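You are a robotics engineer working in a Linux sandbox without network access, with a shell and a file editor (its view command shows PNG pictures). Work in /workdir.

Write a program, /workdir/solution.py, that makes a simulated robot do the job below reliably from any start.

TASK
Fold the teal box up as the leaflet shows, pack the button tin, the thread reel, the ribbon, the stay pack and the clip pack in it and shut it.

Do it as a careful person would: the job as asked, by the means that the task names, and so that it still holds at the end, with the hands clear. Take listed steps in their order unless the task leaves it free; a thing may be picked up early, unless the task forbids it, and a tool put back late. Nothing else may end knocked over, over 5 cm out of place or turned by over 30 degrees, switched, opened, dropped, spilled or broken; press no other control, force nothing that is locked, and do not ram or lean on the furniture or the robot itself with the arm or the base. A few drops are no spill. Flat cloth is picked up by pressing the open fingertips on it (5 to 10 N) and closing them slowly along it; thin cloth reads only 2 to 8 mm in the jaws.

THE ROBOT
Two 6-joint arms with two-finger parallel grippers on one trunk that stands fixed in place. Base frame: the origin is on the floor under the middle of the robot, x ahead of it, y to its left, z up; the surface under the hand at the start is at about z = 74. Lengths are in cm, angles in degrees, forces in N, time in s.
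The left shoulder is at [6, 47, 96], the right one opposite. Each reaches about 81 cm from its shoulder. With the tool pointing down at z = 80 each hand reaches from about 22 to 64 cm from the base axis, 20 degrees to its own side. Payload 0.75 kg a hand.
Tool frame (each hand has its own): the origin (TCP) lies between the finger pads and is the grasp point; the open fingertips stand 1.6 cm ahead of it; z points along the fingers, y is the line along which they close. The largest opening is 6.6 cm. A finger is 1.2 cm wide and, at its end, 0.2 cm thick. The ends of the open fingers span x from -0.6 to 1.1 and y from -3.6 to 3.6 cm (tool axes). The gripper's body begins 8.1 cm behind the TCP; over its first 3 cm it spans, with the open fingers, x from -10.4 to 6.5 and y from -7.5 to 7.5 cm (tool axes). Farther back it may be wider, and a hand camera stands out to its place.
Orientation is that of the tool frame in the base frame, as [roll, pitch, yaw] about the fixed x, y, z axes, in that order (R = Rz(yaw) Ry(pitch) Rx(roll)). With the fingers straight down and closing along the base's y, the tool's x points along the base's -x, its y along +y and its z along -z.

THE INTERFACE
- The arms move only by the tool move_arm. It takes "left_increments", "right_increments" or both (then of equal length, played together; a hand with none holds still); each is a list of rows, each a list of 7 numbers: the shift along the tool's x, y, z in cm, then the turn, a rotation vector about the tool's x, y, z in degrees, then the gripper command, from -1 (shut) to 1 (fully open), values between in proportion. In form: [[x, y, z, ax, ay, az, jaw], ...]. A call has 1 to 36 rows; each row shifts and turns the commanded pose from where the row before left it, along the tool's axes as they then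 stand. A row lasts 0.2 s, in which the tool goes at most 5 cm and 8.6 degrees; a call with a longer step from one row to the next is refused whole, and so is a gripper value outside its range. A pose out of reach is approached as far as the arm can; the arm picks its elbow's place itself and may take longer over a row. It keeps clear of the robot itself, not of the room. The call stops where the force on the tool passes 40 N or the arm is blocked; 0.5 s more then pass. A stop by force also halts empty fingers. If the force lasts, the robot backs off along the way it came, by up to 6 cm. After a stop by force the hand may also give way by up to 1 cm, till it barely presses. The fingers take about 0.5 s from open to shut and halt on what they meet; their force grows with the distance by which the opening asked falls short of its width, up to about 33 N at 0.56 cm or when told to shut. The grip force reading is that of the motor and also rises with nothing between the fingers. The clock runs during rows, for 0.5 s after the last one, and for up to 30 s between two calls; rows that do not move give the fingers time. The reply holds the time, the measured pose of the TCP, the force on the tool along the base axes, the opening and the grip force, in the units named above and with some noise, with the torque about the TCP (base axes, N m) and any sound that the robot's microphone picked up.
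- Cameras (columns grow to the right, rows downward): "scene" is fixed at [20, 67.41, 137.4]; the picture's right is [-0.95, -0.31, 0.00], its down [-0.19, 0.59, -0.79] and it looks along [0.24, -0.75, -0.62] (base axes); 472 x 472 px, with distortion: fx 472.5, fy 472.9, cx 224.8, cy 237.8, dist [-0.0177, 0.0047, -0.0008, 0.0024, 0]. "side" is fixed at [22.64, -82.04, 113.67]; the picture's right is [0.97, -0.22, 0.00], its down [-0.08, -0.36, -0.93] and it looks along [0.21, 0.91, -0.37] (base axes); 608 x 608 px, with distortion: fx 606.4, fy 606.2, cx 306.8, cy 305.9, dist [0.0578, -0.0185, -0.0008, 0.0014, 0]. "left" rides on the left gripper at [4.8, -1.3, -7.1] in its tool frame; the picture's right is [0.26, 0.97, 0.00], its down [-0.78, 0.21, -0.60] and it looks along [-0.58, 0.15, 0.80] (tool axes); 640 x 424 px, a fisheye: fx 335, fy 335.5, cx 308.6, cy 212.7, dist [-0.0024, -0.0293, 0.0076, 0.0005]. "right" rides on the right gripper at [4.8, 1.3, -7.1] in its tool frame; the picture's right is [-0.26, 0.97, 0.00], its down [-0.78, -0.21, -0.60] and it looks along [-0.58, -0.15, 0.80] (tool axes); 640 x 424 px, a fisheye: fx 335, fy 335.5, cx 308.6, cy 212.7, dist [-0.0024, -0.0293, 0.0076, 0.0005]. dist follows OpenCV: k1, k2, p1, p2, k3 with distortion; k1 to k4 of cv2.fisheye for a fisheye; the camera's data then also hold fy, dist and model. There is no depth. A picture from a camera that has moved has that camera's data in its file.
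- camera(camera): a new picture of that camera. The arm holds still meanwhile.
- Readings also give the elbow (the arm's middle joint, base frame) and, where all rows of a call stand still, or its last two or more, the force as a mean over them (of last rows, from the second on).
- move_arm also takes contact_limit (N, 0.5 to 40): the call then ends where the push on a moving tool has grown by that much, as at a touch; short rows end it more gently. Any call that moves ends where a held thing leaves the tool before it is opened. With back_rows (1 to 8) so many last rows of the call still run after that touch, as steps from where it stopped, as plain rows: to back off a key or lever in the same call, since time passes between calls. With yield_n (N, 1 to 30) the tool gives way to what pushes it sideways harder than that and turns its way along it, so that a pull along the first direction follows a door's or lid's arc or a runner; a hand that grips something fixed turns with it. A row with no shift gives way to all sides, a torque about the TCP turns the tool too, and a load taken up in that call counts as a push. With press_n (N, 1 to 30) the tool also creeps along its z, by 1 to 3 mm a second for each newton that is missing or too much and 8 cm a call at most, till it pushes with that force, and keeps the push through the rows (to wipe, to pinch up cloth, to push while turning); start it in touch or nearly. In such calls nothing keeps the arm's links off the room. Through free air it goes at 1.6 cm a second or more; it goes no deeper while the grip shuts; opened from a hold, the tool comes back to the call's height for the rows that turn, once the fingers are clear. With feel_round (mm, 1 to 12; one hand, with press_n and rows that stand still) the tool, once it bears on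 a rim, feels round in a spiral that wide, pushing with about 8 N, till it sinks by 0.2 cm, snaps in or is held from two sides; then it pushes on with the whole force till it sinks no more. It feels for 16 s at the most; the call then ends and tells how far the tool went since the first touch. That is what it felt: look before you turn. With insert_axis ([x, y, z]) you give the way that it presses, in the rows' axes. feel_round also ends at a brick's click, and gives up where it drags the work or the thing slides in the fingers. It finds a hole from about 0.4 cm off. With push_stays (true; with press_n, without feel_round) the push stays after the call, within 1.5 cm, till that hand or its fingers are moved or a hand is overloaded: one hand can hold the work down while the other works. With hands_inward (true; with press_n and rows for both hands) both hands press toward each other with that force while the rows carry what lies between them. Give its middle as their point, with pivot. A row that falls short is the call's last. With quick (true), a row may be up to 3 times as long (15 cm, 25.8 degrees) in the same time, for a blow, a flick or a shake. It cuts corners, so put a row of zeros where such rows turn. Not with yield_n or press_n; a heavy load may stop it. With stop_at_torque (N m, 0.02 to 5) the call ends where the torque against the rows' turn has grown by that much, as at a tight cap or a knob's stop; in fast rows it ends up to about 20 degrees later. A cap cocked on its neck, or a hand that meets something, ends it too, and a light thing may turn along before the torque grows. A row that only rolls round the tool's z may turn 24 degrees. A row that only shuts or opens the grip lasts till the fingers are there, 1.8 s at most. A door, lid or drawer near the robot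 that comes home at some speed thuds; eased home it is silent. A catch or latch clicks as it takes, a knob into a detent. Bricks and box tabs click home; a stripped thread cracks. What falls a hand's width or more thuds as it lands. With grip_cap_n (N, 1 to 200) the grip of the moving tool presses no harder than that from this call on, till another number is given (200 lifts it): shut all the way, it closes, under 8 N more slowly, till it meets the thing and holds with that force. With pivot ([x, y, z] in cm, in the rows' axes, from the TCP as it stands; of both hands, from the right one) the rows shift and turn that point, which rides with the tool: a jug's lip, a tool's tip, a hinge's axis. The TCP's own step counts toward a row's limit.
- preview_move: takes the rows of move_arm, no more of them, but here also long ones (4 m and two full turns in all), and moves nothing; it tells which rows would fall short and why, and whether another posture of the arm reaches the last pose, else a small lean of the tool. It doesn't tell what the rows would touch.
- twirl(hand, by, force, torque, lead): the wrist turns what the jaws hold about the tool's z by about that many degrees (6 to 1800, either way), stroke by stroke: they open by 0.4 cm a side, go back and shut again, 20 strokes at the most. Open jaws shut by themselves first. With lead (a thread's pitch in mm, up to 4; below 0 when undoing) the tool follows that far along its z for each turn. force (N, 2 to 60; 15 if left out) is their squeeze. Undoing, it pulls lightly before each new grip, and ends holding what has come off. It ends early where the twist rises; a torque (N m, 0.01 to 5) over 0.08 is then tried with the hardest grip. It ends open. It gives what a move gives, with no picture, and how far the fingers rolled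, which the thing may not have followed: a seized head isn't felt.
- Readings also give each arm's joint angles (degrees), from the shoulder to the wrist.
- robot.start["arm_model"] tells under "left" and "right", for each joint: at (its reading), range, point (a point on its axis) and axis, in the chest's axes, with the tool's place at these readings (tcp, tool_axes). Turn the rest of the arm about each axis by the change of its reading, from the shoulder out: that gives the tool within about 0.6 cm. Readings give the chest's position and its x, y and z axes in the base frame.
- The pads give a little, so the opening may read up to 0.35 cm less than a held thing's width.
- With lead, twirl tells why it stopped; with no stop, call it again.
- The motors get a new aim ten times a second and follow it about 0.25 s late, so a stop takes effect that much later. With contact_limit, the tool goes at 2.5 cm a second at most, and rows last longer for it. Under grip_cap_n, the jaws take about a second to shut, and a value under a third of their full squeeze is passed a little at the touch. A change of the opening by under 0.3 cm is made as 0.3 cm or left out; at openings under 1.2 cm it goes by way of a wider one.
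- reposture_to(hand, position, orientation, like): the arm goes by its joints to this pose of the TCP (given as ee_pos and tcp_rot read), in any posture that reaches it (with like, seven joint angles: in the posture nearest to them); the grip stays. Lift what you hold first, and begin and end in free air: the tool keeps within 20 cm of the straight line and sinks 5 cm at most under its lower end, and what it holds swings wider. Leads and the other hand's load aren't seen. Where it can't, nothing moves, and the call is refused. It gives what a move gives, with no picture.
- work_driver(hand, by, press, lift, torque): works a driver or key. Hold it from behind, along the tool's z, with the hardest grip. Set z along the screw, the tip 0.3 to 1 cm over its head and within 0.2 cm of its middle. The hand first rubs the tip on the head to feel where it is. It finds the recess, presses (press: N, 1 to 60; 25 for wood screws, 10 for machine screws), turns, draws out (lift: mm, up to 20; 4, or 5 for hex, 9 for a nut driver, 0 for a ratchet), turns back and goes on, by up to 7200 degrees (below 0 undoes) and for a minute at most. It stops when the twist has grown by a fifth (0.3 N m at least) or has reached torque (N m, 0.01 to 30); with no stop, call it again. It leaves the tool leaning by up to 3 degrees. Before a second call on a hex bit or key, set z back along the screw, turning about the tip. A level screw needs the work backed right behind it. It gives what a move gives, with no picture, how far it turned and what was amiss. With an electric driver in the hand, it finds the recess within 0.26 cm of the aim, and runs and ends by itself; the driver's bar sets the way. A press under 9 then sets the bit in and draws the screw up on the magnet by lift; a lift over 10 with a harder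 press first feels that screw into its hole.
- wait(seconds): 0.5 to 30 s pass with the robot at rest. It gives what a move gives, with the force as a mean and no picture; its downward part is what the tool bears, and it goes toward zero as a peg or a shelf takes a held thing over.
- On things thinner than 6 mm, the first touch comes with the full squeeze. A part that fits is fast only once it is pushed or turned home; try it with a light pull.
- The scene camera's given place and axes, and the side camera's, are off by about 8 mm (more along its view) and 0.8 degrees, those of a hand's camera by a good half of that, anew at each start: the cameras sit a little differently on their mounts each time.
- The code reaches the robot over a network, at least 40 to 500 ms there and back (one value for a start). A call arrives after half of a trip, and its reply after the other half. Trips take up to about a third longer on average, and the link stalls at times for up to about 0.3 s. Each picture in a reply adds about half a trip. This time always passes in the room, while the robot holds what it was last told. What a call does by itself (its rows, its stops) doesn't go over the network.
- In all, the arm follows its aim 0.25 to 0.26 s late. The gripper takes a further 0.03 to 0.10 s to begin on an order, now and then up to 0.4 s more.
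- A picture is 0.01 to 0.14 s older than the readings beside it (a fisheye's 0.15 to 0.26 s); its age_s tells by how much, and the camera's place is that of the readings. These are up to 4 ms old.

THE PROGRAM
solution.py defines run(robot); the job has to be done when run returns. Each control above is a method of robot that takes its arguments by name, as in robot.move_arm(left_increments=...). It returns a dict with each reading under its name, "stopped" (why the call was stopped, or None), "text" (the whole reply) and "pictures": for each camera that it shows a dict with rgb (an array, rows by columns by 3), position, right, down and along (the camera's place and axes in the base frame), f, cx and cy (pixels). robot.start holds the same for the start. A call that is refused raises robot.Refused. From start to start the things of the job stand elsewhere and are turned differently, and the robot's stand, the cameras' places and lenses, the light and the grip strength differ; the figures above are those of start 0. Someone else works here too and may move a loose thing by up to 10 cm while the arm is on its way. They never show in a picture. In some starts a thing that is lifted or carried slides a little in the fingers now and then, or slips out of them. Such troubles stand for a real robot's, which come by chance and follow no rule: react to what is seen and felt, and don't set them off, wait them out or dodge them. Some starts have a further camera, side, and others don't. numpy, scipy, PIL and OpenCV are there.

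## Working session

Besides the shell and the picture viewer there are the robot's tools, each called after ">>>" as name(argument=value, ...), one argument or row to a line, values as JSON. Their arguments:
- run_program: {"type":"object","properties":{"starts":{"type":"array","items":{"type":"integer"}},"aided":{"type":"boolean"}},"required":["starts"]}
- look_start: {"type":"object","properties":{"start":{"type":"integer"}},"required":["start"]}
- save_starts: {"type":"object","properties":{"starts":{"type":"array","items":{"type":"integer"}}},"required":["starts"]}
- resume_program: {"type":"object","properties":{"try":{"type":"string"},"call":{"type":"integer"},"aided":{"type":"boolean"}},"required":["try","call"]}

Start 0 reads:
t: 0.0
left_ee_pos: [28.73, -0.85, 100.09]
left_tcp_rot: [179.0, -0.5, 179.7]
left_ft_force: [0.0, -2.0, 0.4]
left_torque: [0.0, -0.01, 0.01]
left_width: 6.6
left_gripper_force: 0.0
left_joint angles: [64.6, 39.6, 0.0, 41.3, 0.0, 100.2, 64.2]
left_elbow: [16.19, 25.58, 115.3]
right_ee_pos: [36.03, -37.68, 106.81]
right_tcp_rot: [-179.8, -0.7, -179.9]
right_ft_force: [0.6, -0.6, 0.6]
right_torque: [0.01, 0.07, -0.04]
right_width: 6.6
right_gripper_force: 0.0
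right_joint angles: [17.3, -8.0, 0.0, 97.5, 0.0, 91.2, 17.1]
right_elbow: [7.62, -46.5, 126.49]
chest position: [-0.02, -0.0, 96.0]
chest axes: [[1.0, -0.0004, 0.0], [0.0004, 1.0, 0.0], [0.0, 0.0, 1.0]]
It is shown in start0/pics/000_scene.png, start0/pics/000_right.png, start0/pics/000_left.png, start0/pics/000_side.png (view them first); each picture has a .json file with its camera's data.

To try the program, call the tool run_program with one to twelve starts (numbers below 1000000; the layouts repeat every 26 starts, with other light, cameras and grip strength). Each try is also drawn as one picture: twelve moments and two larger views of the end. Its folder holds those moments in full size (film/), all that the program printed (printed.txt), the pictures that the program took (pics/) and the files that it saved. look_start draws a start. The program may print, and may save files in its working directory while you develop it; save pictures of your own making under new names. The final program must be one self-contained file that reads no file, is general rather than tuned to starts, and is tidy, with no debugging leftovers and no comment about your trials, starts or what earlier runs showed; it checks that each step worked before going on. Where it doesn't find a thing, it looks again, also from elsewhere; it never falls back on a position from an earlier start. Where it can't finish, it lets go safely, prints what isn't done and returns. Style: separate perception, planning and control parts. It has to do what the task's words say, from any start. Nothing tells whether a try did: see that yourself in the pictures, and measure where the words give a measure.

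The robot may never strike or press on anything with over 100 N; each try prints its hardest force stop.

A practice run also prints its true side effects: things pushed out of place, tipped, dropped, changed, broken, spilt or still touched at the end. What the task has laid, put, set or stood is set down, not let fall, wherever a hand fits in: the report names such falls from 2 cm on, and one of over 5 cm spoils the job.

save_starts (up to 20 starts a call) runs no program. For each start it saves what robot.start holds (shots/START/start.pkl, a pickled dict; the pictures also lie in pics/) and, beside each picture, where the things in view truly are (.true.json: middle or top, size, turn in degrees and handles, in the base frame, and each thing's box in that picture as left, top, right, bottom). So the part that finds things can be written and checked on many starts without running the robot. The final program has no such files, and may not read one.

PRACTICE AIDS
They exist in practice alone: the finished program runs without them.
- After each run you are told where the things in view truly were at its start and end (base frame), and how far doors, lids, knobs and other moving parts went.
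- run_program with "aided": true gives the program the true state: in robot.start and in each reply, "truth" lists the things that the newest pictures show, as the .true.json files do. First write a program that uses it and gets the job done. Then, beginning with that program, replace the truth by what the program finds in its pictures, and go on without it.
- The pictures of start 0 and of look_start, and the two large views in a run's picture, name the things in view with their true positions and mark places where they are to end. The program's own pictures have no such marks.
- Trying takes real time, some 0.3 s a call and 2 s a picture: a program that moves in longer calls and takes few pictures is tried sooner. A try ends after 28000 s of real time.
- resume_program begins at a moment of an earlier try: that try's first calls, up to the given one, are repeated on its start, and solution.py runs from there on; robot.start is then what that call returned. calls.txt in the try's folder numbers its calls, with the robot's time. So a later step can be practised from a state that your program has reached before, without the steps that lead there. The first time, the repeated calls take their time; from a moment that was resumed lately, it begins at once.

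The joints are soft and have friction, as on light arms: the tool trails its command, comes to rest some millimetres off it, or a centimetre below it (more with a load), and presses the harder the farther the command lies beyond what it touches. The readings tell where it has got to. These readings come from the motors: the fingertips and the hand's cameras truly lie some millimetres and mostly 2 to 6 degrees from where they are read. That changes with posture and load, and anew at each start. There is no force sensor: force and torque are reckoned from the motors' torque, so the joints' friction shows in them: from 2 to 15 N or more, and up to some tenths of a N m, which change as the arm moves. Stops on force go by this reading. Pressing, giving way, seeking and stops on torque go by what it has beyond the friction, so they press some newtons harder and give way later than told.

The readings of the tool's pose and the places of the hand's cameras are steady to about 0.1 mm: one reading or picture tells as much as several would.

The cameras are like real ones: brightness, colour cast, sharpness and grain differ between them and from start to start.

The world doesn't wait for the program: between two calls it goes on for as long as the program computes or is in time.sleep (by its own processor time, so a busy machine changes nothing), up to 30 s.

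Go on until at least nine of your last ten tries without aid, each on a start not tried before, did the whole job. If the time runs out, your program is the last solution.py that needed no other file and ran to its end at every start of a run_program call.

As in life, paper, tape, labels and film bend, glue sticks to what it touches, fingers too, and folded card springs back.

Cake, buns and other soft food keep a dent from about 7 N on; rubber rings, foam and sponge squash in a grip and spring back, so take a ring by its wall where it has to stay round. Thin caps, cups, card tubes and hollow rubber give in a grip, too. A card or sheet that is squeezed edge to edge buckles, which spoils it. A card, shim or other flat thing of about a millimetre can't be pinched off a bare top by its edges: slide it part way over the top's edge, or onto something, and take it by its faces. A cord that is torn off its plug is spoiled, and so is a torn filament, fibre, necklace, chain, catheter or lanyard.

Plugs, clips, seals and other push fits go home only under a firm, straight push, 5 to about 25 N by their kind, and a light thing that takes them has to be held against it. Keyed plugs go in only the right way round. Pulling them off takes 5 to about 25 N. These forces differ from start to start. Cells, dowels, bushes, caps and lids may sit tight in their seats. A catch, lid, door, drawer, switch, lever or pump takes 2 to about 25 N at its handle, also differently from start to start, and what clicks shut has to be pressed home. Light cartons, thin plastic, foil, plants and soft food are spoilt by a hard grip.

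```bash
cd /workdir; ls -laR . | head -60; cat start0/pics/*.json; nproc; free -g; python3 -c "import sys,cv2,scipy,numpy;print(sys.version,cv2.__version__,scipy.__version__,numpy.__version__)"
```

```text
.:
total 16
drwxr-xr-x  4 agent agent 4096 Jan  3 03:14 .
drwxr-xr-x 22 root  root  4096 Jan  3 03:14 ..
drwxr-xr-x  2 agent agent 4096 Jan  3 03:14 pics
drwxr-xr-x  3 agent agent 4096 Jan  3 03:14 start0

./pics:
total 8
drwxr-xr-x 2 agent agent 4096 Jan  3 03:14 .
drwxr-xr-x 4 agent agent 4096 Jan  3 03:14 ..

./start0:
total 12
drwxr-xr-x 3 agent agent 4096 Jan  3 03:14 .
drwxr-xr-x 4 agent agent 4096 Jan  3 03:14 ..
drwxr-xr-x 2 agent agent 4096 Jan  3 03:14 pics

./start0/pics:
total 1460
drwxr-xr-x 2 agent agent   4096 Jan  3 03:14 .
drwxr-xr-x 3 agent agent   4096 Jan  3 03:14 ..
-rw-r--r-- 1 agent agent    273 Jan  1  1970 000_left.json
-rw-r--r-- 1 agent agent 334507 Jan  1  1970 000_left.png
-rw-r--r-- 1 agent agent    274 Jan  1  1970 000_right.json
-rw-r--r-- 1 agent agent 340705 Jan  1  1970 000_right.png
-rw-r--r-- 1 agent agent    274 Jan  1  1970 000_scene.json
-rw-r--r-- 1 agent agent 332148 Jan  1  1970 000_scene.png
-rw-r--r-- 1 agent agent    275 Jan  1  1970 000_side.json
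-rw-r--r-- 1 agent agent 451597 Jan  1  1970 000_side.png
{"position": [24.06, -2.14, 107.19], "right": [-0.2509, 0.9678, 0.0185], "down": [0.7816, 0.1912, 0.5938], "along": [0.5711, 0.1635, -0.8044], "f": 335.0, "cx": 308.6, "cy": 212.7, "fy": 335.5, "dist": [-0.0024, -0.0293, 0.0076, 0.0005], "model": "fisheye", "age_s": 0.163}{"position": [31.31, -36.43, 113.97], "right": [0.2536, 0.9673, -0.0067], "down": [0.783, -0.2012, 0.5886], "along": [0.568, -0.1545, -0.8084], "f": 335.0, "cx": 308.6, "cy": 212.7, "fy": 335.5, "dist": [-0.0024, -0.0293, 0.0076, 0.0005], "model": "fisheye", "age_s": 0.225}{"position": [20.0, 67.41, 137.4], "right": [-0.9504, -0.3111, 0.0], "down": [-0.1926, 0.5882, -0.7855], "along": [0.2444, -0.7465, -0.6189], "f": 472.5, "cx": 224.8, "cy": 237.8, "fy": 472.9, "dist": [-0.0177, 0.0047, -0.0008, 0.0024, 0], "model": "radial", "age_s": 0.075}{"position": [22.64, -82.04, 113.67], "right": [0.9749, -0.2229, 0.0], "down": [-0.0816, -0.357, -0.9305], "along": [0.2074, 0.9071, -0.3662], "f": 606.4, "cx": 306.8, "cy": 305.9, "fy": 606.2, "dist": [0.0578, -0.0185, -0.0008, 0.0014, 0], "model": "radial", "age_s": 0.123}2
               total        used        free      shared  buff/cache   available
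Mem:               3           0           3           0           0           3
Swap:              0           0           0
3.13.15 (main, Aug  5 2026, 12:25:43) [GCC 15.3.0] 4.12.0 1.16.1 2.3.5
```

View /workdir/start0/pics/000_scene.png

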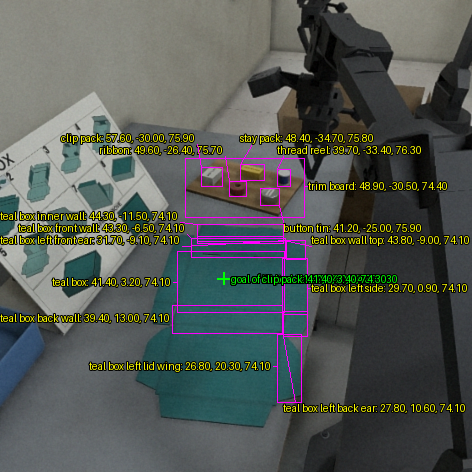

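View /workdir/start0/pics/000_side.png

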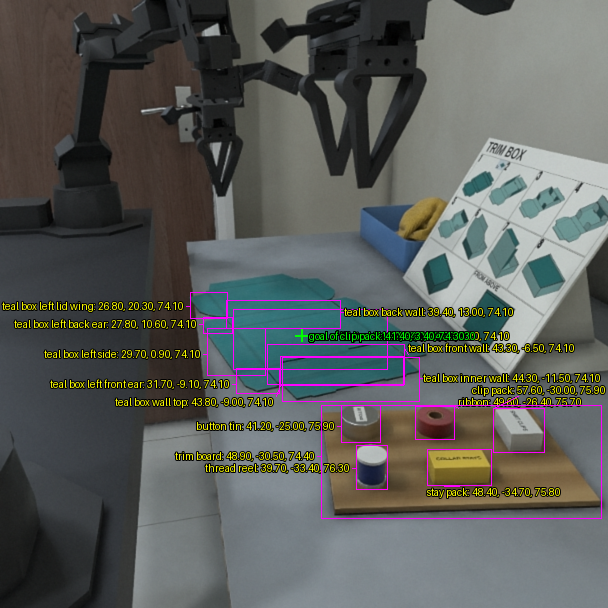

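View /workdir/start0/pics/000_left.png

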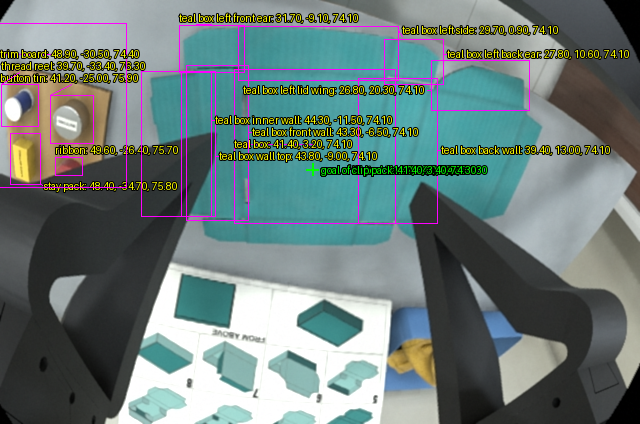

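View /workdir/start0/pics/000_right.png

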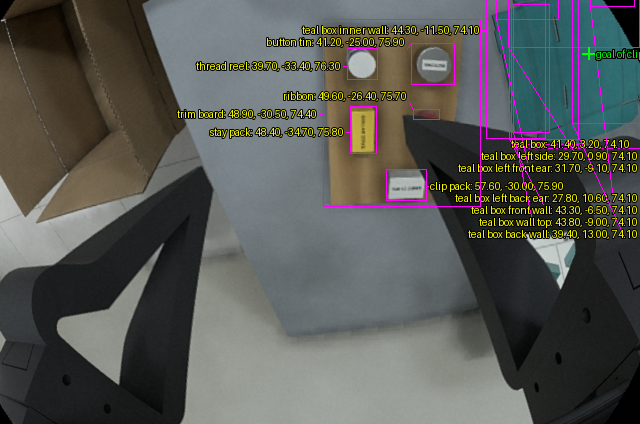

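>>> save_starts(
  starts=[0,1,2,3,4,5,6,7,8,9,10,11,12,13,14,15,16,17,18,19],
)

```text
shots/0: start.pkl, pics/000_scene.true.json, pics/000_right.true.json, pics/000_left.true.json, pics/000_side.true.json
shots/1: start.pkl, pics/000_scene.true.json, pics/000_right.true.json, pics/000_left.true.json, pics/000_side.true.json
shots/2: start.pkl, pics/000_scene.true.json, pics/000_right.true.json, pics/000_left.true.json, pics/000_side.true.json
shots/3: start.pkl, pics/000_scene.true.json, pics/000_right.true.json, pics/000_left.true.json, pics/000_side.true.json
shots/4: start.pkl, pics/000_scene.true.json, pics/000_right.true.json, pics/000_left.true.json, pics/000_side.true.json
shots/5: start.pkl, pics/000_scene.true.json, pics/000_right.true.json, pics/000_left.true.json, pics/000_side.true.json
shots/6: start.pkl, pics/000_scene.true.json, pics/000_right.true.json, pics/000_left.true.json, pics/000_side.true.json
shots/7: start.pkl, pics/000_scene.true.json, pics/000_right.true.json, pics/000_left.true.json, pics/000_side.true.json
shots/8: start.pkl, pics/000_scene.true.json, pics/000_right.true.json, pics/000_left.true.json, pics/000_side.true.json
shots/9: start.pkl, pics/000_scene.true.json, pics/000_right.true.json, pics/000_left.true.json, pics/000_side.true.json
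shots/10: start.pkl, pics/000_scene.true.json, pics/000_right.true.json, pics/000_left.true.json, pics/000_side.true.json
shots/11: start.pkl, pics/000_scene.true.json, pics/000_right.true.json, pics/000_left.true.json, pics/000_side.true.json
shots/12: start.pkl, pics/000_scene.true.json, pics/000_right.true.json, pics/000_left.true.json, pics/000_side.true.json
shots/13: start.pkl, pics/000_scene.true.json, pics/000_right.true.json, pics/000_left.true.json, pics/000_side.true.json
shots/14: start.pkl, pics/000_scene.true.json, pics/000_right.true.json, pics/000_left.true.json, pics/000_side.true.json
shots/15: start.pkl, pics/000_scene.true.json, pics/000_right.true.json, pics/000_left.true.json, pics/000_side.true.json
shots/16: start.pkl, pics/000_scene.true.json, pics/000_right.true.json, pics/000_left.true.json, pics/000_side.true.json
shots/17: start.pkl, pics/000_scene.true.json, pics/000_right.true.json, pics/000_left.true.json, pics/000_side.true.json
shots/18: start.pkl, pics/000_scene.true.json, pics/000_right.true.json, pics/000_left.true.json, pics/000_side.true.json
shots/19: start.pkl, pics/000_scene.true.json, pics/000_right.true.json, pics/000_left.true.json, pics/000_side.true.json
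```

>>> save_starts(
  starts=[20,21,22,23,24,25],
)

```text
shots/20: start.pkl, pics/000_scene.true.json, pics/000_right.true.json, pics/000_left.true.json, pics/000_side.true.json
shots/21: start.pkl, pics/000_scene.true.json, pics/000_right.true.json, pics/000_left.true.json, pics/000_side.true.json
shots/22: start.pkl, pics/000_scene.true.json, pics/000_right.true.json, pics/000_left.true.json, pics/000_side.true.json
shots/23: start.pkl, pics/000_scene.true.json, pics/000_right.true.json, pics/000_left.true.json, pics/000_side.true.json
shots/24: start.pkl, pics/000_scene.true.json, pics/000_right.true.json, pics/000_left.true.json, pics/000_side.true.json
shots/25: start.pkl, pics/000_scene.true.json, pics/000_right.true.json, pics/000_left.true.json, pics/000_side.true.json
```

```bash
cd /workdir; ls -R shots/0; cat shots/0/pics/000_scene.true.json; echo; python3 -c "
import pickle
d=pickle.load(open('shots/0/start.pkl','rb'))
for k,v in d.items():
    if k=='pictures':
        for c,p in v.items(): print(c,{kk:(vv if kk!='rgb' else vv.shape) for kk,vv in p.items()})
    else: print(k,':',v)
"
```

```text
shots/0:
pics
start.pkl

shots/0/pics:
000_left.json
000_left.png
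000_left.true.json
000_right.json
000_right.png
000_right.true.json
000_scene.json
000_scene.png
000_scene.true.json
000_side.json
000_side.png
000_side.true.json
{"time_s": 0.0, "things": [{"name": "teal box", "centre": [41.4, 3.2, 74.1], "size": [19.3, 15.3, 0.3], "yaw": 11.0, "tilt": 0, "foot_top_z": [74.0, 74.3], "box": [177, 251, 284, 312]}, {"name": "button tin", "centre": [41.2, -25.0, 75.9], "size": [4.3, 4.3, 2.2], "yaw": -100.0, "tilt": 0, "foot_top_z": [74.8, 77.0], "box": [260, 188, 279, 205]}, {"name": "teal box inside", "top": [41.4, 3.4, 74.3], "size": [16.6, 11.6], "yaw": 11.0}, {"name": "thread reel", "centre": [39.7, -33.4, 76.3], "size": [3.0, 3.0, 3.0], "yaw": -100.0, "tilt": 0, "foot_top_z": [74.8, 77.8], "box": [277, 169, 290, 186]}, {"name": "ribbon", "centre": [49.6, -26.4, 75.7], "size": [4.2, 4.2, 1.8], "yaw": -100.0, "tilt": 0, "foot_top_z": [74.8, 76.6], "box": [229, 181, 246, 196]}, {"name": "stay pack", "centre": [48.4, -34.7, 75.8], "size": [5.5, 2.8, 2.0], "yaw": -10.0, "tilt": 0, "foot_top_z": [74.8, 76.8], "box": [240, 164, 264, 180]}, {"name": "clip pack", "centre": [57.6, -30.0, 75.9], "size": [5.0, 3.4, 2.2], "yaw": -100.0, "tilt": 0, "foot_top_z": [74.8, 77.0], "box": [201, 167, 222, 186]}, {"name": "teal box left side", "centre": [29.7, 0.9, 74.1], "moves": "turns", "axis": [-0.2, 0.98, 0.0], "pivot": [31.9, 1.3, 74.1], "now": 0.0, "shut_open": [90.0, 0.0], "box": [282, 258, 307, 314]}, {"name": "teal box left front ear", "centre": [31.7, -9.1, 74.1], "handles": [[33.1, -11.1, 74.1]], "moves": "turns", "axis": [-0.98, -0.2, 0.0], "pivot": [31.1, -6.3, 74.1], "now": -0.0, "shut_open": [90.0, 0.0], "box": [286, 240, 305, 259]}, {"name": "teal box left back ear", "centre": [27.8, 10.6, 74.1], "handles": [[28.3, 12.6, 74.1]], "moves": "turns",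 "axis": [0.98, 0.2, 0.0], "pivot": [28.2, 8.1, 74.1], "now": 0.0, "shut_open": [90.0, 0.0], "box": [283, 311, 307, 336]}, {"name": "teal box front wall", "centre": [43.3, -6.5, 74.1], "moves": "turns", "axis": [-0.98, -0.2, 0.0], "pivot": [42.9, -4.3, 74.1], "now": -0.0, "shut_open": [90.0, 0.0], "box": [191, 238, 285, 257]}, {"name": "teal box wall top", "centre": [43.8, -9.0, 74.1], "moves": "turns", "axis": [-0.98, -0.2, 0.0], "pivot": [43.8, -8.7, 74.1], "now": -0.0, "shut_open": [90.0, 0.0], "box": [197, 236, 283, 243]}, {"name": "teal box back wall", "centre": [39.4, 13.0, 74.1], "moves": "turns", "axis": [0.98, 0.2, 0.0], "pivot": [39.9, 10.8, 74.1], "now": -0.0, "shut_open": [90.0, 0.0], "box": [172, 305, 282, 333]}, {"name": "teal box inner wall", "centre": [44.3, -11.5, 74.1], "handles": [[44.6, -12.9, 74.1]], "moves": "turns", "axis": [-0.98, -0.2, 0.0], "pivot": [43.9, -9.3, 74.1], "now": 0.0, "shut_open": [90.0, 0.0], "box": [197, 224, 283, 241]}, {"name": "teal box left lid wing", "centre": [26.8, 20.3, 74.1], "handles": [[25.5, 21.1, 74.1]], "moves": "turns", "axis": [-0.2, 0.98, 0.0], "pivot": [28.6, 20.4, 74.1], "now": 0.0, "shut_open": [90.0, 0.0], "box": [277, 334, 301, 402]}, {"name": "trim board", "centre": [48.9, -30.5, 74.4], "size": [17.0, 25.0, 0.8], "yaw": -100.0, "tilt": 0, "foot_top_z": [74.0, 74.8], "box": [185, 158, 304, 217]}]}
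stopped : None
text : t: 0.0
left_ee_pos: [28.73, -0.85, 100.09]
left_tcp_rot: [179.0, -0.5, 179.7]
left_ft_force: [0.0, -2.0, 0.4]
left_torque: [0.0, -0.01, 0.01]
left_width: 6.6
left_gripper_force: 0.0
left_joint angles: [64.6, 39.6, 0.0, 41.3, 0.0, 100.2, 64.2]
left_elbow: [16.19, 25.58, 115.3]
right_ee_pos: [36.03, -37.68, 106.81]
right_tcp_rot: [-179.8, -0.7, -179.9]
right_ft_force: [0.6, -0.6, 0.6]
right_torque: [0.01, 0.07, -0.04]
right_width: 6.6
right_gripper_force: 0.0
right_joint angles: [17.3, -8.0, 0.0, 97.5, 0.0, 91.2, 17.1]
right_elbow: [7.62, -46.5, 126.49]
chest position: [-0.02, -0.0, 96.0]
chest axes: [[1.0, -0.0004, 0.0], [0.0004, 1.0, 0.0], [0.0, 0.0, 1.0]]
t : 0.0
left_ee_pos : [28.73, -0.85, 100.09]
left_tcp_rot : [179.0, -0.5, 179.7]
left_ft_force : [0.0, -2.0, 0.4]
left_torque : [0.0, -0.01, 0.01]
left_width : 6.6
left_gripper_force : 0.0
left_joint angles : [64.6, 39.6, 0.0, 41.3, 0.0, 100.2, 64.2]
left_elbow : [16.19, 25.58, 115.3]
right_ee_pos : [36.03, -37.68, 106.81]
right_tcp_rot : [-179.8, -0.7, -179.9]
right_ft_force : [0.6, -0.6, 0.6]
right_torque : [0.01, 0.07, -0.04]
right_width : 6.6
right_gripper_force : 0.0
right_joint angles : [17.3, -8.0, 0.0, 97.5, 0.0, 91.2, 17.1]
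right_elbow : [7.62, -46.5, 126.49]
chest position : [-0.02, -0.0, 96.0]
chest axes : [[1.0, -0.0004, 0.0], [0.0004, 1.0, 0.0], [0.0, 0.0, 1.0]]
scene {'position': array([ 20.  ,  67.41, 137.4 ]), 'right': array([-0.9504, -0.3111,  0.    ]), 'down': array([-0.1926,  0.5882, -0.7855]), 'along': array([ 0.2444, -0.7465, -0.6189]), 'f': 472.5, 'cx': 224.8, 'cy': 237.8, 'fy': 472.9, 'dist': array([-0.0177,  0.0047, -0.0008,  0.0024,  0.    ]), 'model': 'radial', 'age_s': 0.075, 'rgb': (472, 472, 3)}
right {'position': array([ 31.31, -36.43, 113.97]), 'right': array([ 0.2536,  0.9673, -0.0067]), 'down': array([ 0.783 , -0.2012,  0.5886]), 'along': array([ 0.568 , -0.1545, -0.8084]), 'f': 335.0, 'cx': 308.6, 'cy': 212.7, 'fy': 335.5, 'dist': array([-0.0024, -0.0293,  0.0076,  0.0005]), 'model': 'fisheye', 'age_s': 0.225, 'rgb': (424, 640, 3)}
left {'position': array([ 24.06,  -2.14, 107.19]), 'right': array([-0.2509,  0.9678,  0.0185]), 'down': array([0.7816, 0.1912, 0.5938]), 'along': array([ 0.5711,  0.1635, -0.8044]), 'f': 335.0, 'cx': 308.6, 'cy': 212.7, 'fy': 335.5, 'dist': array([-0.0024, -0.0293,  0.0076,  0.0005]), 'model': 'fisheye', 'age_s': 0.163, 'rgb': (424, 640, 3)}
side {'position': array([ 22.64, -82.04, 113.67]), 'right': array([ 0.9749, -0.2229,  0.    ]), 'down': array([-0.0816, -0.357 , -0.9305]), 'along': array([ 0.2074,  0.9071, -0.3662]), 'f': 606.4, 'cx': 306.8, 'cy': 305.9, 'fy': 606.2, 'dist': array([ 0.0578, -0.0185, -0.0008,  0.0014,  0.    ]), 'model': 'radial', 'age_s': 0.123, 'rgb': (608, 608, 3)}
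arm_model : {'left': {'at': [64.58, 39.6, 0.01, 41.28, 0.03, 100.2, 64.21], 'range': [[-175.0, 175.0], [-104.0, 70.0], [0.0, 0.0], [2.0, 178.0], [-175.0, 175.0], [-105.0, 126.0], [-175.0, 175.0]], 'point': [[6.0, 47.0, -4.8], [6.0, 47.0, 0.0], [6.0, 47.0, 0.0], [16.18, 25.58, 19.32], [24.66, 7.75, 22.48], [28.9, -1.17, 24.07], [28.81, -0.99, 13.6]], 'axis': [[0.0, 0.0, -1.0], [0.9032, 0.4293, 0.0], [0.0, 0.0, 0.0], [0.9032, 0.4293, 0.0], [-0.4239, 0.8918, -0.1584], [0.9032, 0.4293, -0.0005], [0.0086, -0.017, 0.9998]], 'slides': [False, False, False, False, False, False, False], 'tcp': [28.73, -0.83, 4.1], 'tool_axes': [[-1.0, 0.0055, 0.0079], [0.0057, 0.9998, 0.017], [-0.0078, 0.017, -0.9998]]}, 'right': {'at': [17.29, -7.99, 0.0, 97.47, 0.01, 91.25, 17.13], 'range': [[-175.0, 175.0], [-104.0, 70.0], [0.0, 0.0], [2.0, 178.0], [-175.0, 175.0], [-105.0, 126.0], [-175.0, 175.0]], 'point': [[6.0, -47.0, -4.81], [6.0, -47.0, 0.0], [6.0, -47.0, 0.0], [7.65, -46.49, 30.54], [26.75, -40.54, 30.72], [36.29, -37.57, 30.81], [36.17, -37.61, 20.33]], 'axis': [[0.0, 0.0, 1.0], [-0.2972, 0.9548, 0.0], [0.0, 0.0, 0.0], [-0.2972, 0.9548, 0.0], [0.9548, 0.2972, 0.009], [-0.2972, 0.9548, 0.0001], [-0.0122, -0.0037, -0.9999]], 'slides': [False, False, False, False, False, False, False], 'tcp': [36.06, -37.64, 10.83], 'tool_axes': [[-0.9999, -0.002, 0.0114], [-0.0021, 1.0, -0.0037], [-0.0114, -0.0037, -0.9999]]}}
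```

```bash
cd /workdir; for s in 0 1 2; do for c in scene left right side; do python3 - <<EOF
import json
d=json.load(open('shots/$s/pics/000_$c.true.json'))
print('$s $c',[t['name'] for t in d['things']])
EOF
done; done
python3 - <<'EOF'
import json,pickle
for s in range(26):
    th={}
    for c in ['scene','left','right','side']:
        try:d=json.load(open(f'/workdir/shots/{s}/pics/000_{c}.true.json'))
        except: continue
        for t in d['things']: th[t['name']]=t
    st=pickle.load(open(f'/workdir/shots/{s}/start.pkl','rb'))
    b=th['teal box']
    print(s,b['centre'],b['size'],b['yaw'],'| board',th['trim board']['centre'],th['trim board']['yaw'],th['trim board']['size'],'| L',st['left_ee_pos'],'R',st['right_ee_pos'],list(st['pictures']),st['chest position'], len(th))
EOF
```

```text
0 scene ['teal box', 'button tin', 'teal box inside', 'thread reel', 'ribbon', 'stay pack', 'clip pack', 'teal box left side', 'teal box left front ear', 'teal box left back ear', 'teal box front wall', 'teal box wall top', 'teal box back wall', 'teal box inner wall', 'teal box left lid wing', 'trim board']
0 left ['teal box', 'button tin', 'teal box inside', 'thread reel', 'ribbon', 'stay pack', 'clip pack', 'teal box left side', 'teal box left front ear', 'teal box left back ear', 'teal box front wall', 'teal box wall top', 'teal box back wall', 'teal box inner wall', 'teal box left lid wing', 'trim board']
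0 right ['teal box', 'button tin', 'teal box inside', 'thread reel', 'ribbon', 'stay pack', 'clip pack', 'teal box left side', 'teal box left front ear', 'teal box left back ear', 'teal box front wall', 'teal box wall top', 'teal box back wall', 'teal box inner wall', 'teal box left lid wing', 'trim board']
0 side ['teal box', 'button tin', 'teal box inside', 'thread reel', 'ribbon', 'stay pack', 'clip pack', 'teal box left side', 'teal box left front ear', 'teal box left back ear', 'teal box front wall', 'teal box wall top', 'teal box back wall', 'teal box inner wall', 'teal box left lid wing', 'trim board']
1 scene ['teal box', 'button tin', 'teal box inside', 'thread reel', 'ribbon', 'stay pack', 'clip pack', 'teal box left front ear', 'teal box left side', 'teal box front wall', 'teal box wall top', 'teal box inner wall', 'teal box left back ear', 'trim board', 'teal box back wall', 'teal box right front ear']
1 left ['teal box', 'button tin', 'teal box inside', 'thread reel', 'ribbon', 'stay pack', 'clip pack', 'teal box left front ear', 'teal box left side', 'teal box front wall', 'teal box wall top', 'teal box inner wall', 'teal box left back ear', 'trim board', 'teal box back wall', 'teal box right front ear']
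1 right ['teal box', 'button tin', 'teal box inside', 'thread reel', 'ribbon', 'stay pack', 'clip pack', 'teal box left front ear', 'teal box left side', 'teal box front wall', 'teal box wall top', 'teal box inner wall', 'teal box left back ear', 'trim board', 'teal box back wall', 'teal box right front ear']
1 side ['teal box', 'button tin', 'teal box inside', 'thread reel', 'ribbon', 'stay pack', 'clip pack', 'teal box left front ear', 'teal box left side', 'teal box front wall', 'teal box wall top', 'teal box inner wall', 'teal box left back ear', 'trim board', 'teal box back wall', 'teal box right front ear']
2 scene ['teal box', 'button tin', 'teal box inside', 'thread reel', 'ribbon', 'stay pack', 'clip pack', 'teal box left side', 'teal box left front ear', 'teal box front wall', 'teal box left back ear', 'teal box wall top', 'teal box inner wall', 'teal box back wall', 'trim board', 'teal box left lid wing']
2 left ['teal box', 'button tin', 'teal box inside', 'thread reel', 'ribbon', 'stay pack', 'clip pack', 'teal box left side', 'teal box left front ear', 'teal box front wall', 'teal box left back ear', 'teal box wall top', 'teal box inner wall', 'teal box back wall', 'trim board', 'teal box left lid wing']
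2 right ['teal box', 'button tin', 'teal box inside', 'thread reel', 'ribbon', 'stay pack', 'clip pack', 'teal box left side', 'teal box left front ear', 'teal box front wall', 'teal box left back ear', 'teal box wall top', 'teal box inner wall', 'teal box back wall', 'trim board', 'teal box left lid wing']
2 side ['teal box', 'button tin', 'teal box inside', 'thread reel', 'ribbon', 'stay pack', 'clip pack', 'teal box left side', 'teal box left front ear', 'teal box front wall', 'teal box left back ear', 'teal box wall top', 'teal box inner wall', 'teal box back wall', 'trim board', 'teal box left lid wing']
0 [41.4, 3.2, 74.1] [19.3, 15.3, 0.3] 11.0 | board [48.9, -30.5, 74.4] -100.0 [17.0, 25.0, 0.8] | L [28.73, -0.85, 100.09] R [36.03, -37.68, 106.81] ['scene', 'right', 'left', 'side'] [-0.02, -0.0, 96.0] 16
1 [39.9, 4.3, 74.1] [19.3, 15.3, 0.3] -2.0 | board [44.0, -32.6, 74.4] -111.0 [17.0, 25.0, 0.8] | L [28.69, -1.46, 94.41] R [31.75, -38.82, 97.21] ['scene', 'right', 'left', 'side'] [-0.01, -0.01, 96.0] 16
2 [46.4, 1.4, 74.1] [19.3, 15.3, 0.3] -21.0 | board [44.9, -32.3, 74.4] -107.0 [17.0, 25.0, 0.8] | L [35.03, 2.55, 98.44] R [34.79, -44.47, 103.19] ['scene', 'right', 'left', 'side'] [-0.02, 0.0, 96.01] 16
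3 [42.3, 2.8, 74.1] [19.3, 15.3, 0.3] 31.0 | board [45.1, -32.8, 74.4] -115.0 [17.0, 25.0, 0.8] | L [28.73, 0.9, 94.48] R [33.27, -32.21, 98.27] ['scene', 'right', 'left', 'side'] [-0.02, 0.0, 95.99] 16Traceback (most recent call last):
  File "<stdin>", line 10, in <module>
KeyError: 'trim board'
```

```bash
cd /workdir; mkdir -p v; python3 - <<'EOF'
import cv2
im=cv2.imread('shots/0/pics/000_side.png')
cv2.imwrite('v/a.png',cv2.resize(im[120:400,380:608],None,fx=4,fy=4,interpolation=cv2.INTER_CUBIC))
im=cv2.imread('shots/0/pics/000_left.png')
cv2.imwrite('v/b.png',cv2.resize(im,None,fx=2,fy=2,interpolation=cv2.INTER_CUBIC))
im=cv2.imread('shots/0/pics/000_scene.png')
cv2.imwrite('v/c.png',cv2.resize(im,None,fx=2.5,fy=2.5,interpolation=cv2.INTER_CUBIC))
EOF
```

```text
(no output)
```

View /workdir/v/a.png

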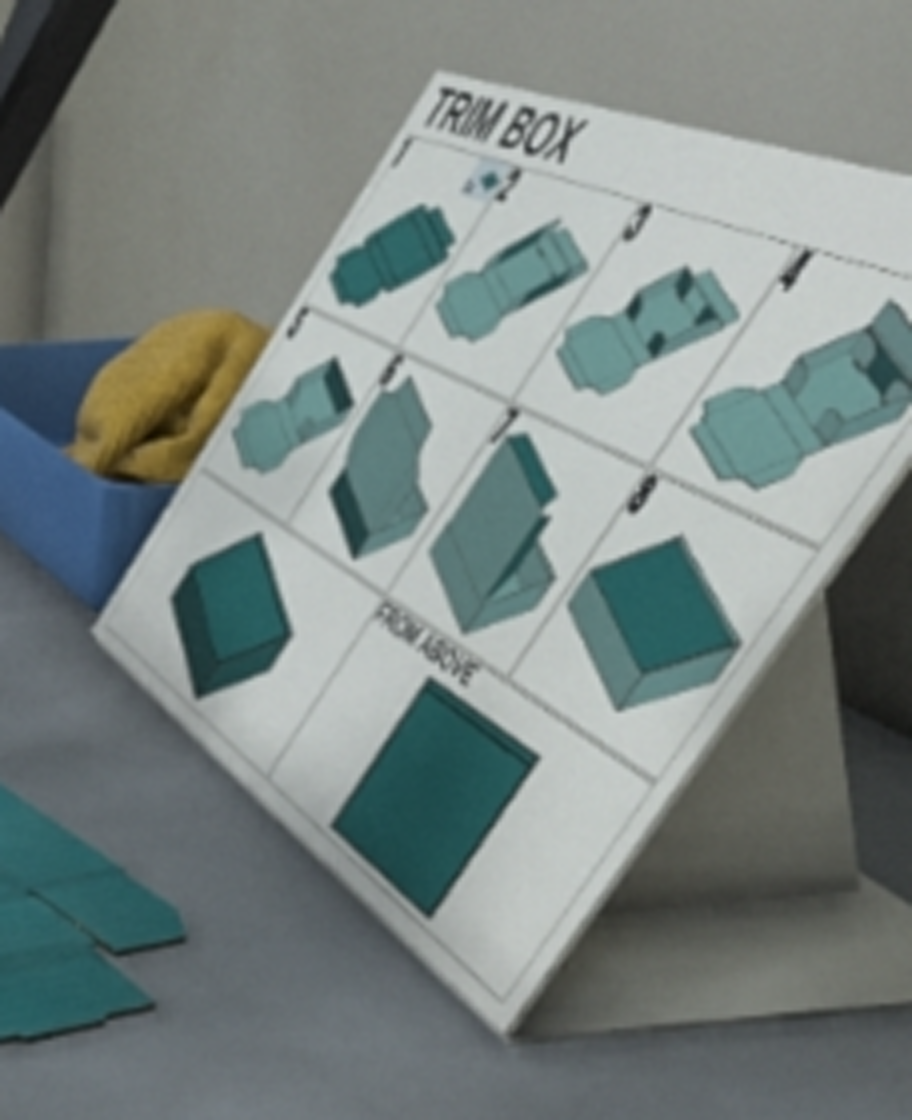

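View /workdir/v/b.png

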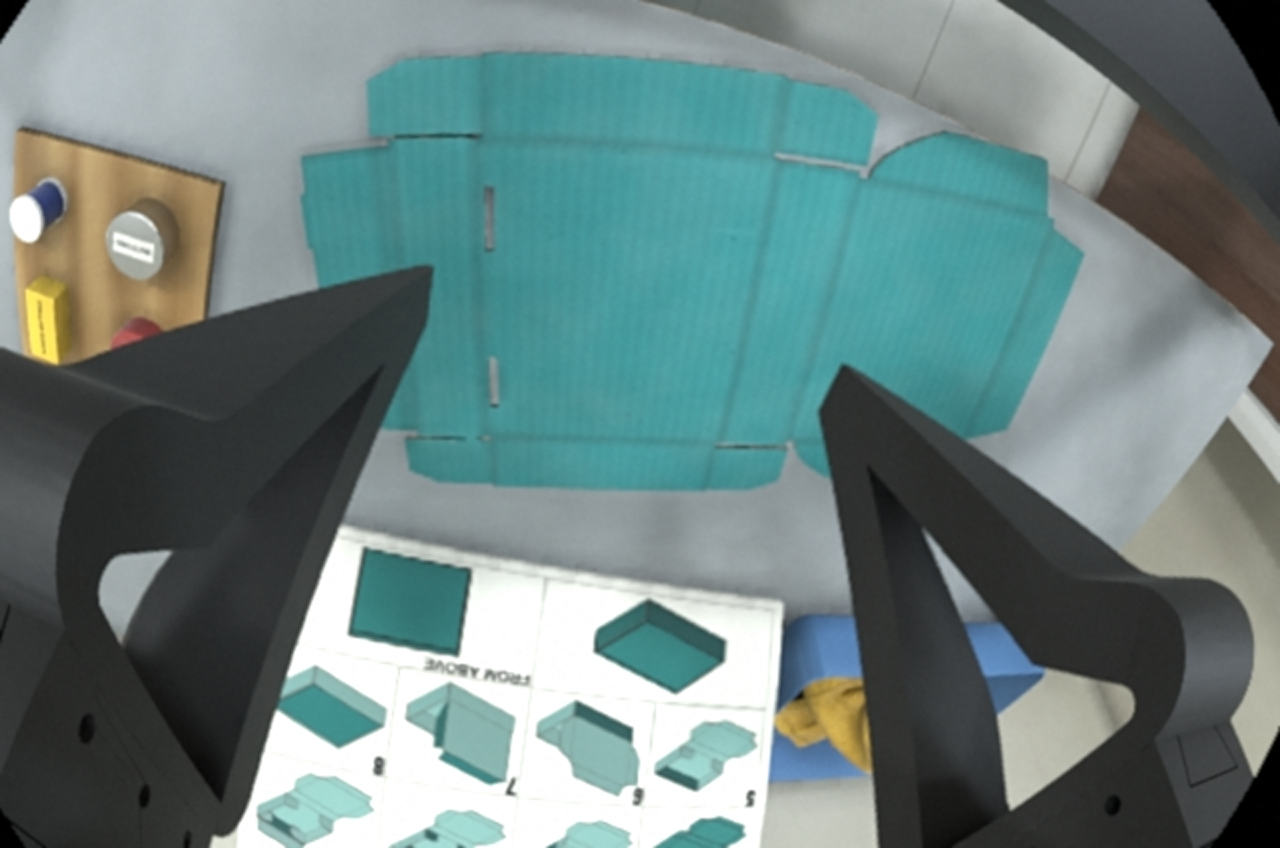

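View /workdir/v/c.png

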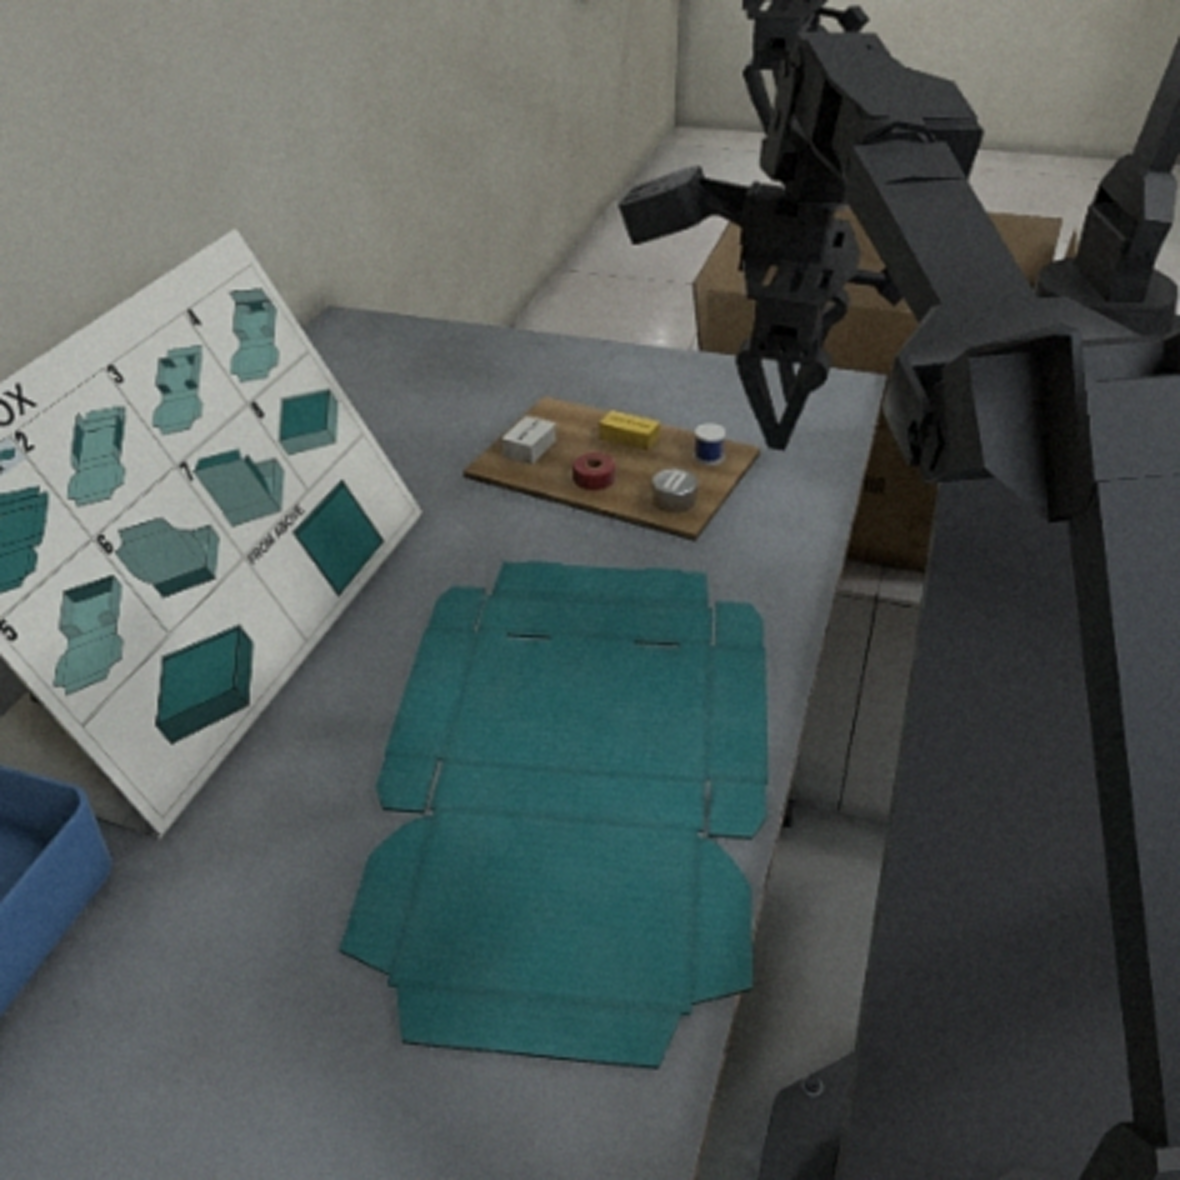

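```bash
cd /workdir; python3 - <<'EOF'
import json,pickle
names={}
for s in range(26):
    th={}
    for c in ['scene','left','right','side']:
        try:d=json.load(open(f'/workdir/shots/{s}/pics/000_{c}.true.json'))
        except: continue
        for t in d['things']: th[t['name']]=t
    st=pickle.load(open(f'/workdir/shots/{s}/start.pkl','rb'))
    b=th['teal box']
    tb=th.get('trim board',{})
    print(s,b['centre'],b['size'],b['yaw'],'| board',tb.get('centre'),tb.get('yaw'),'| L',st['left_ee_pos'],'R',st['right_ee_pos'],len(st['pictures']),st['chest position'], len(th))
    for n in th: names.setdefault(n,[]).append(s)
for n,v in names.items(): print(n,v)
EOF
```

```text
0 [41.4, 3.2, 74.1] [19.3, 15.3, 0.3] 11.0 | board [48.9, -30.5, 74.4] -100.0 | L [28.73, -0.85, 100.09] R [36.03, -37.68, 106.81] 4 [-0.02, -0.0, 96.0] 16
1 [39.9, 4.3, 74.1] [19.3, 15.3, 0.3] -2.0 | board [44.0, -32.6, 74.4] -111.0 | L [28.69, -1.46, 94.41] R [31.75, -38.82, 97.21] 4 [-0.01, -0.01, 96.0] 16
2 [46.4, 1.4, 74.1] [19.3, 15.3, 0.3] -21.0 | board [44.9, -32.3, 74.4] -107.0 | L [35.03, 2.55, 98.44] R [34.79, -44.47, 103.19] 4 [-0.02, 0.0, 96.01] 16
3 [42.3, 2.8, 74.1] [19.3, 15.3, 0.3] 31.0 | board [45.1, -32.8, 74.4] -115.0 | L [28.73, 0.9, 94.48] R [33.27, -32.21, 98.27] 4 [-0.02, 0.0, 95.99] 16
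4 [42.2, 3.8, 74.1] [19.3, 15.3, 0.3] 17.0 | board None None | L [34.88, 4.56, 96.9] R [42.69, -37.27, 101.18] 4 [0.03, -0.02, 95.99] 16
5 [39.8, 0.5, 74.1] [19.3, 15.3, 0.3] -23.0 | board None None | L [34.96, 4.29, 102.29] R [31.87, -37.92, 105.6] 4 [-0.01, 0.01, 96.0] 16
6 [43.1, 1.8, 74.1] [19.3, 15.3, 0.3] 4.0 | board [46.7, -31.7, 74.4] -94.0 | L [28.83, -0.99, 104.74] R [34.23, -36.77, 98.89] 4 [0.01, -0.01, 95.99] 16
7 [46.4, 4.7, 74.1] [19.3, 15.3, 0.3] -15.0 | board [48.7, -29.0, 74.4] -84.0 | L [35.07, 2.88, 102.6] R [35.48, -33.38, 101.51] 4 [-0.02, 0.01, 96.01] 16
8 [45.8, 2.0, 74.1] [19.3, 15.3, 0.3] 8.0 | board [44.6, -28.2, 74.4] -89.0 | L [28.66, 0.51, 94.47] R [33.28, -33.95, 103.26] 4 [0.02, 0.01, 96.01] 16
9 [43.5, 2.6, 74.1] [19.3, 15.3, 0.3] 23.0 | board [43.4, -34.1, 74.4] -106.0 | L [28.78, 0.09, 104.55] R [38.5, -40.46, 101.46] 4 [-0.01, 0.01, 96.02] 16
10 [44.1, 5.4, 74.1] [19.3, 15.3, 0.3] -8.0 | board [42.7, -30.1, 74.4] -75.0 | L [28.71, -0.27, 94.48] R [39.52, -34.66, 106.09] 4 [-0.01, -0.01, 96.0] 16
11 [41.5, 1.0, 74.1] [19.3, 15.3, 0.3] -25.0 | board [43.7, -32.1, 74.4] -89.0 | L [28.67, -1.64, 96.47] R [37.4, -40.26, 98.04] 4 [-0.01, -0.0, 96.01] 16
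12 [45.2, 0.1, 74.1] [19.3, 15.3, 0.3] 10.0 | board [44.8, -29.5, 74.4] -104.0 | L [28.66, -1.01, 94.45] R [39.77, -34.01, 98.31] 4 [-0.0, -0.01, 95.99] 16
13 [41.5, 2.4, 74.1] [19.3, 15.3, 0.3] 19.0 | board [42.8, -33.2, 74.4] -122.0 | L [28.65, -1.79, 94.44] R [30.53, -34.47, 99.31] 4 [-0.0, 0.02, 96.01] 16
14 [41.8, 1.4, 74.1] [19.3, 15.3, 0.3] -22.0 | board None None | L [28.59, -2.09, 94.43] R [31.77, -43.13, 105.57] 4 [-0.02, -0.0, 95.99] 16
15 [42.0, -1.5, 74.1] [19.3, 15.3, 0.3] -2.0 | board None None | L [28.65, -2.1, 94.45] R [34.95, -44.4, 104.97] 4 [0.01, 0.0, 96.0] 16
16 [47.4, 2.9, 74.1] [19.3, 15.3, 0.3] 5.0 | board [48.7, -28.3, 74.4] -83.0 | L [28.71, 0.23, 94.45] R [33.44, -25.06, 105.31] 4 [-0.01, 0.0, 95.99] 16
17 [44.4, 4.2, 74.1] [19.3, 15.3, 0.3] -10.0 | board [46.5, -29.6, 74.4] -84.0 | L [28.68, -1.15, 94.43] R [42.94, -39.13, 99.33] 4 [-0.02, 0.01, 96.0] 16
18 [42.9, 3.4, 74.1] [19.3, 15.3, 0.3] -18.0 | board [45.9, -31.8, 74.4] -92.0 | L [35.06, 3.16, 101.68] R [37.89, -36.63, 101.88] 4 [0.01, 0.01, 95.99] 16
19 [44.7, -0.3, 74.1] [19.3, 15.3, 0.3] 1.0 | board [42.2, -29.2, 74.4] -108.0 | L [35.15, 2.29, 101.56] R [34.13, -35.62, 101.4] 4 [0.0, 0.0, 95.99] 16
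20 [41.8, 0.3, 74.1] [19.3, 15.3, 0.3] 9.0 | board None None | L [28.67, 0.62, 94.5] R [31.31, -33.39, 101.55] 4 [0.02, 0.0, 95.98] 16
21 [41.3, 3.7, 74.1] [19.3, 15.3, 0.3] 29.0 | board [46.7, -33.8, 74.4] -112.0 | L [28.7, -1.57, 97.08] R [40.81, -35.92, 101.93] 4 [-0.03, 0.01, 96.0] 16
22 [49.5, 2.2, 74.1] [19.3, 15.3, 0.3] -8.0 | board [48.1, -29.5, 74.4] -79.0 | L [35.32, 0.12, 100.09] R [32.9, -32.34, 99.81] 4 [0.01, 0.01, 96.0] 16
23 [40.5, 4.7, 74.1] [19.3, 15.3, 0.3] 3.0 | board [44.9, -33.4, 74.4] -103.0 | L [28.71, -0.37, 94.49] R [32.94, -36.79, 101.58] 4 [0.01, -0.01, 96.0] 16
24 [48.1, 1.9, 74.1] [19.3, 15.3, 0.3] 5.0 | board [43.9, -29.4, 74.4] -106.0 | L [28.65, -1.31, 94.41] R [31.59, -34.41, 102.51] 4 [-0.0, 0.0, 95.99] 16
25 [41.3, 3.9, 74.1] [19.3, 15.3, 0.3] 5.0 | board [43.7, -30.0, 74.4] -89.0 | L [28.71, -1.3, 99.01] R [32.3, -32.64, 106.73] 4 [-0.01, -0.01, 95.99] 16
teal box [0, 1, 2, 3, 4, 5, 6, 7, 8, 9, 10, 11, 12, 13, 14, 15, 16, 17, 18, 19, 20, 21, 22, 23, 24, 25]
button tin [0, 1, 2, 3, 4, 5, 6, 7, 8, 9, 10, 11, 12, 13, 14, 15, 16, 17, 18, 19, 20, 21, 22, 23, 24, 25]
teal box inside [0, 1, 2, 3, 4, 5, 6, 7, 8, 9, 10, 11, 12, 13, 14, 15, 16, 17, 18, 19, 20, 21, 22, 23, 24, 25]
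thread reel [0, 1, 2, 3, 4, 5, 6, 7, 8, 9, 10, 11, 12, 13, 14, 15, 16, 17, 18, 19, 20, 21, 22, 23, 24, 25]
ribbon [0, 1, 2, 3, 4, 5, 6, 7, 8, 9, 10, 11, 12, 13, 14, 15, 16, 17, 18, 19, 20, 21, 22, 23, 24, 25]
stay pack [0, 1, 2, 3, 4, 5, 6, 7, 8, 9, 10, 11, 12, 13, 14, 15, 16, 17, 18, 19, 20, 21, 22, 23, 24, 25]
clip pack [0, 1, 2, 3, 4, 5, 6, 7, 8, 9, 10, 11, 12, 13, 14, 15, 16, 17, 18, 19, 20, 21, 22, 23, 24, 25]
teal box left side [0, 1, 2, 3, 4, 5, 6, 7, 8, 9, 10, 11, 12, 13, 14, 15, 16, 17, 18, 19, 20, 21, 22, 23, 24, 25]
teal box left front ear [0, 1, 2, 3, 4, 5, 6, 7, 8, 9, 10, 11, 12, 13, 14, 15, 16, 17, 18, 19, 20, 21, 22, 23, 24, 25]
teal box left back ear [0, 1, 2, 3, 4, 5, 6, 7, 8, 9, 10, 11, 12, 13, 14, 15, 16, 17, 18, 19, 20, 21, 22, 23, 24, 25]
teal box front wall [0, 1, 2, 3, 4, 5, 6, 7, 8, 9, 10, 11, 12, 13, 14, 15, 16, 17, 18, 19, 20, 21, 22, 23, 24, 25]
teal box wall top [0, 1, 2, 3, 4, 5, 6, 7, 8, 9, 10, 11, 12, 13, 14, 15, 16, 17, 18, 19, 20, 21, 22, 23, 24, 25]
teal box back wall [0, 1, 2, 3, 4, 5, 6, 7, 8, 9, 10, 11, 12, 13, 14, 15, 16, 17, 18, 19, 20, 21, 22, 23, 24, 25]
teal box inner wall [0, 1, 2, 5, 6, 7, 8, 10, 11, 12, 13, 14, 15, 16, 17, 18, 20, 21, 22, 23, 24, 25]
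teal box left lid wing [0, 2, 3, 4, 5, 6, 8, 9, 12, 13, 15, 16, 19, 20, 21, 22, 23, 24, 25]
trim board [0, 1, 2, 3, 6, 7, 8, 9, 10, 11, 12, 13, 16, 17, 18, 19, 21, 22, 23, 24, 25]
teal box right front ear [1, 10, 11, 14, 17]
teal box lid [3, 4, 9, 15, 19, 20]
teal box right side [4, 5, 7, 14, 18]
```

```bash
cd /workdir; python3 - <<'EOF'
import cv2,numpy as np
for nm,rng in (('m1',range(0,12)),('m2',range(12,26))):
    ims=[]
    for s in rng:
        im=cv2.imread(f'shots/{s}/pics/000_scene.png')
        im=cv2.resize(im,(400,400))
        cv2.putText(im,str(s),(5,25),0,0.9,(0,255,255),2)
        ims.append(im)
    while len(ims)%4: ims.append(np.zeros_like(ims[0]))
    cv2.imwrite(f'v/{nm}.png',np.vstack([np.hstack(ims[i:i+4]) for i in range(0,len(ims),4)]))
EOF
```

```text
(no output)
```

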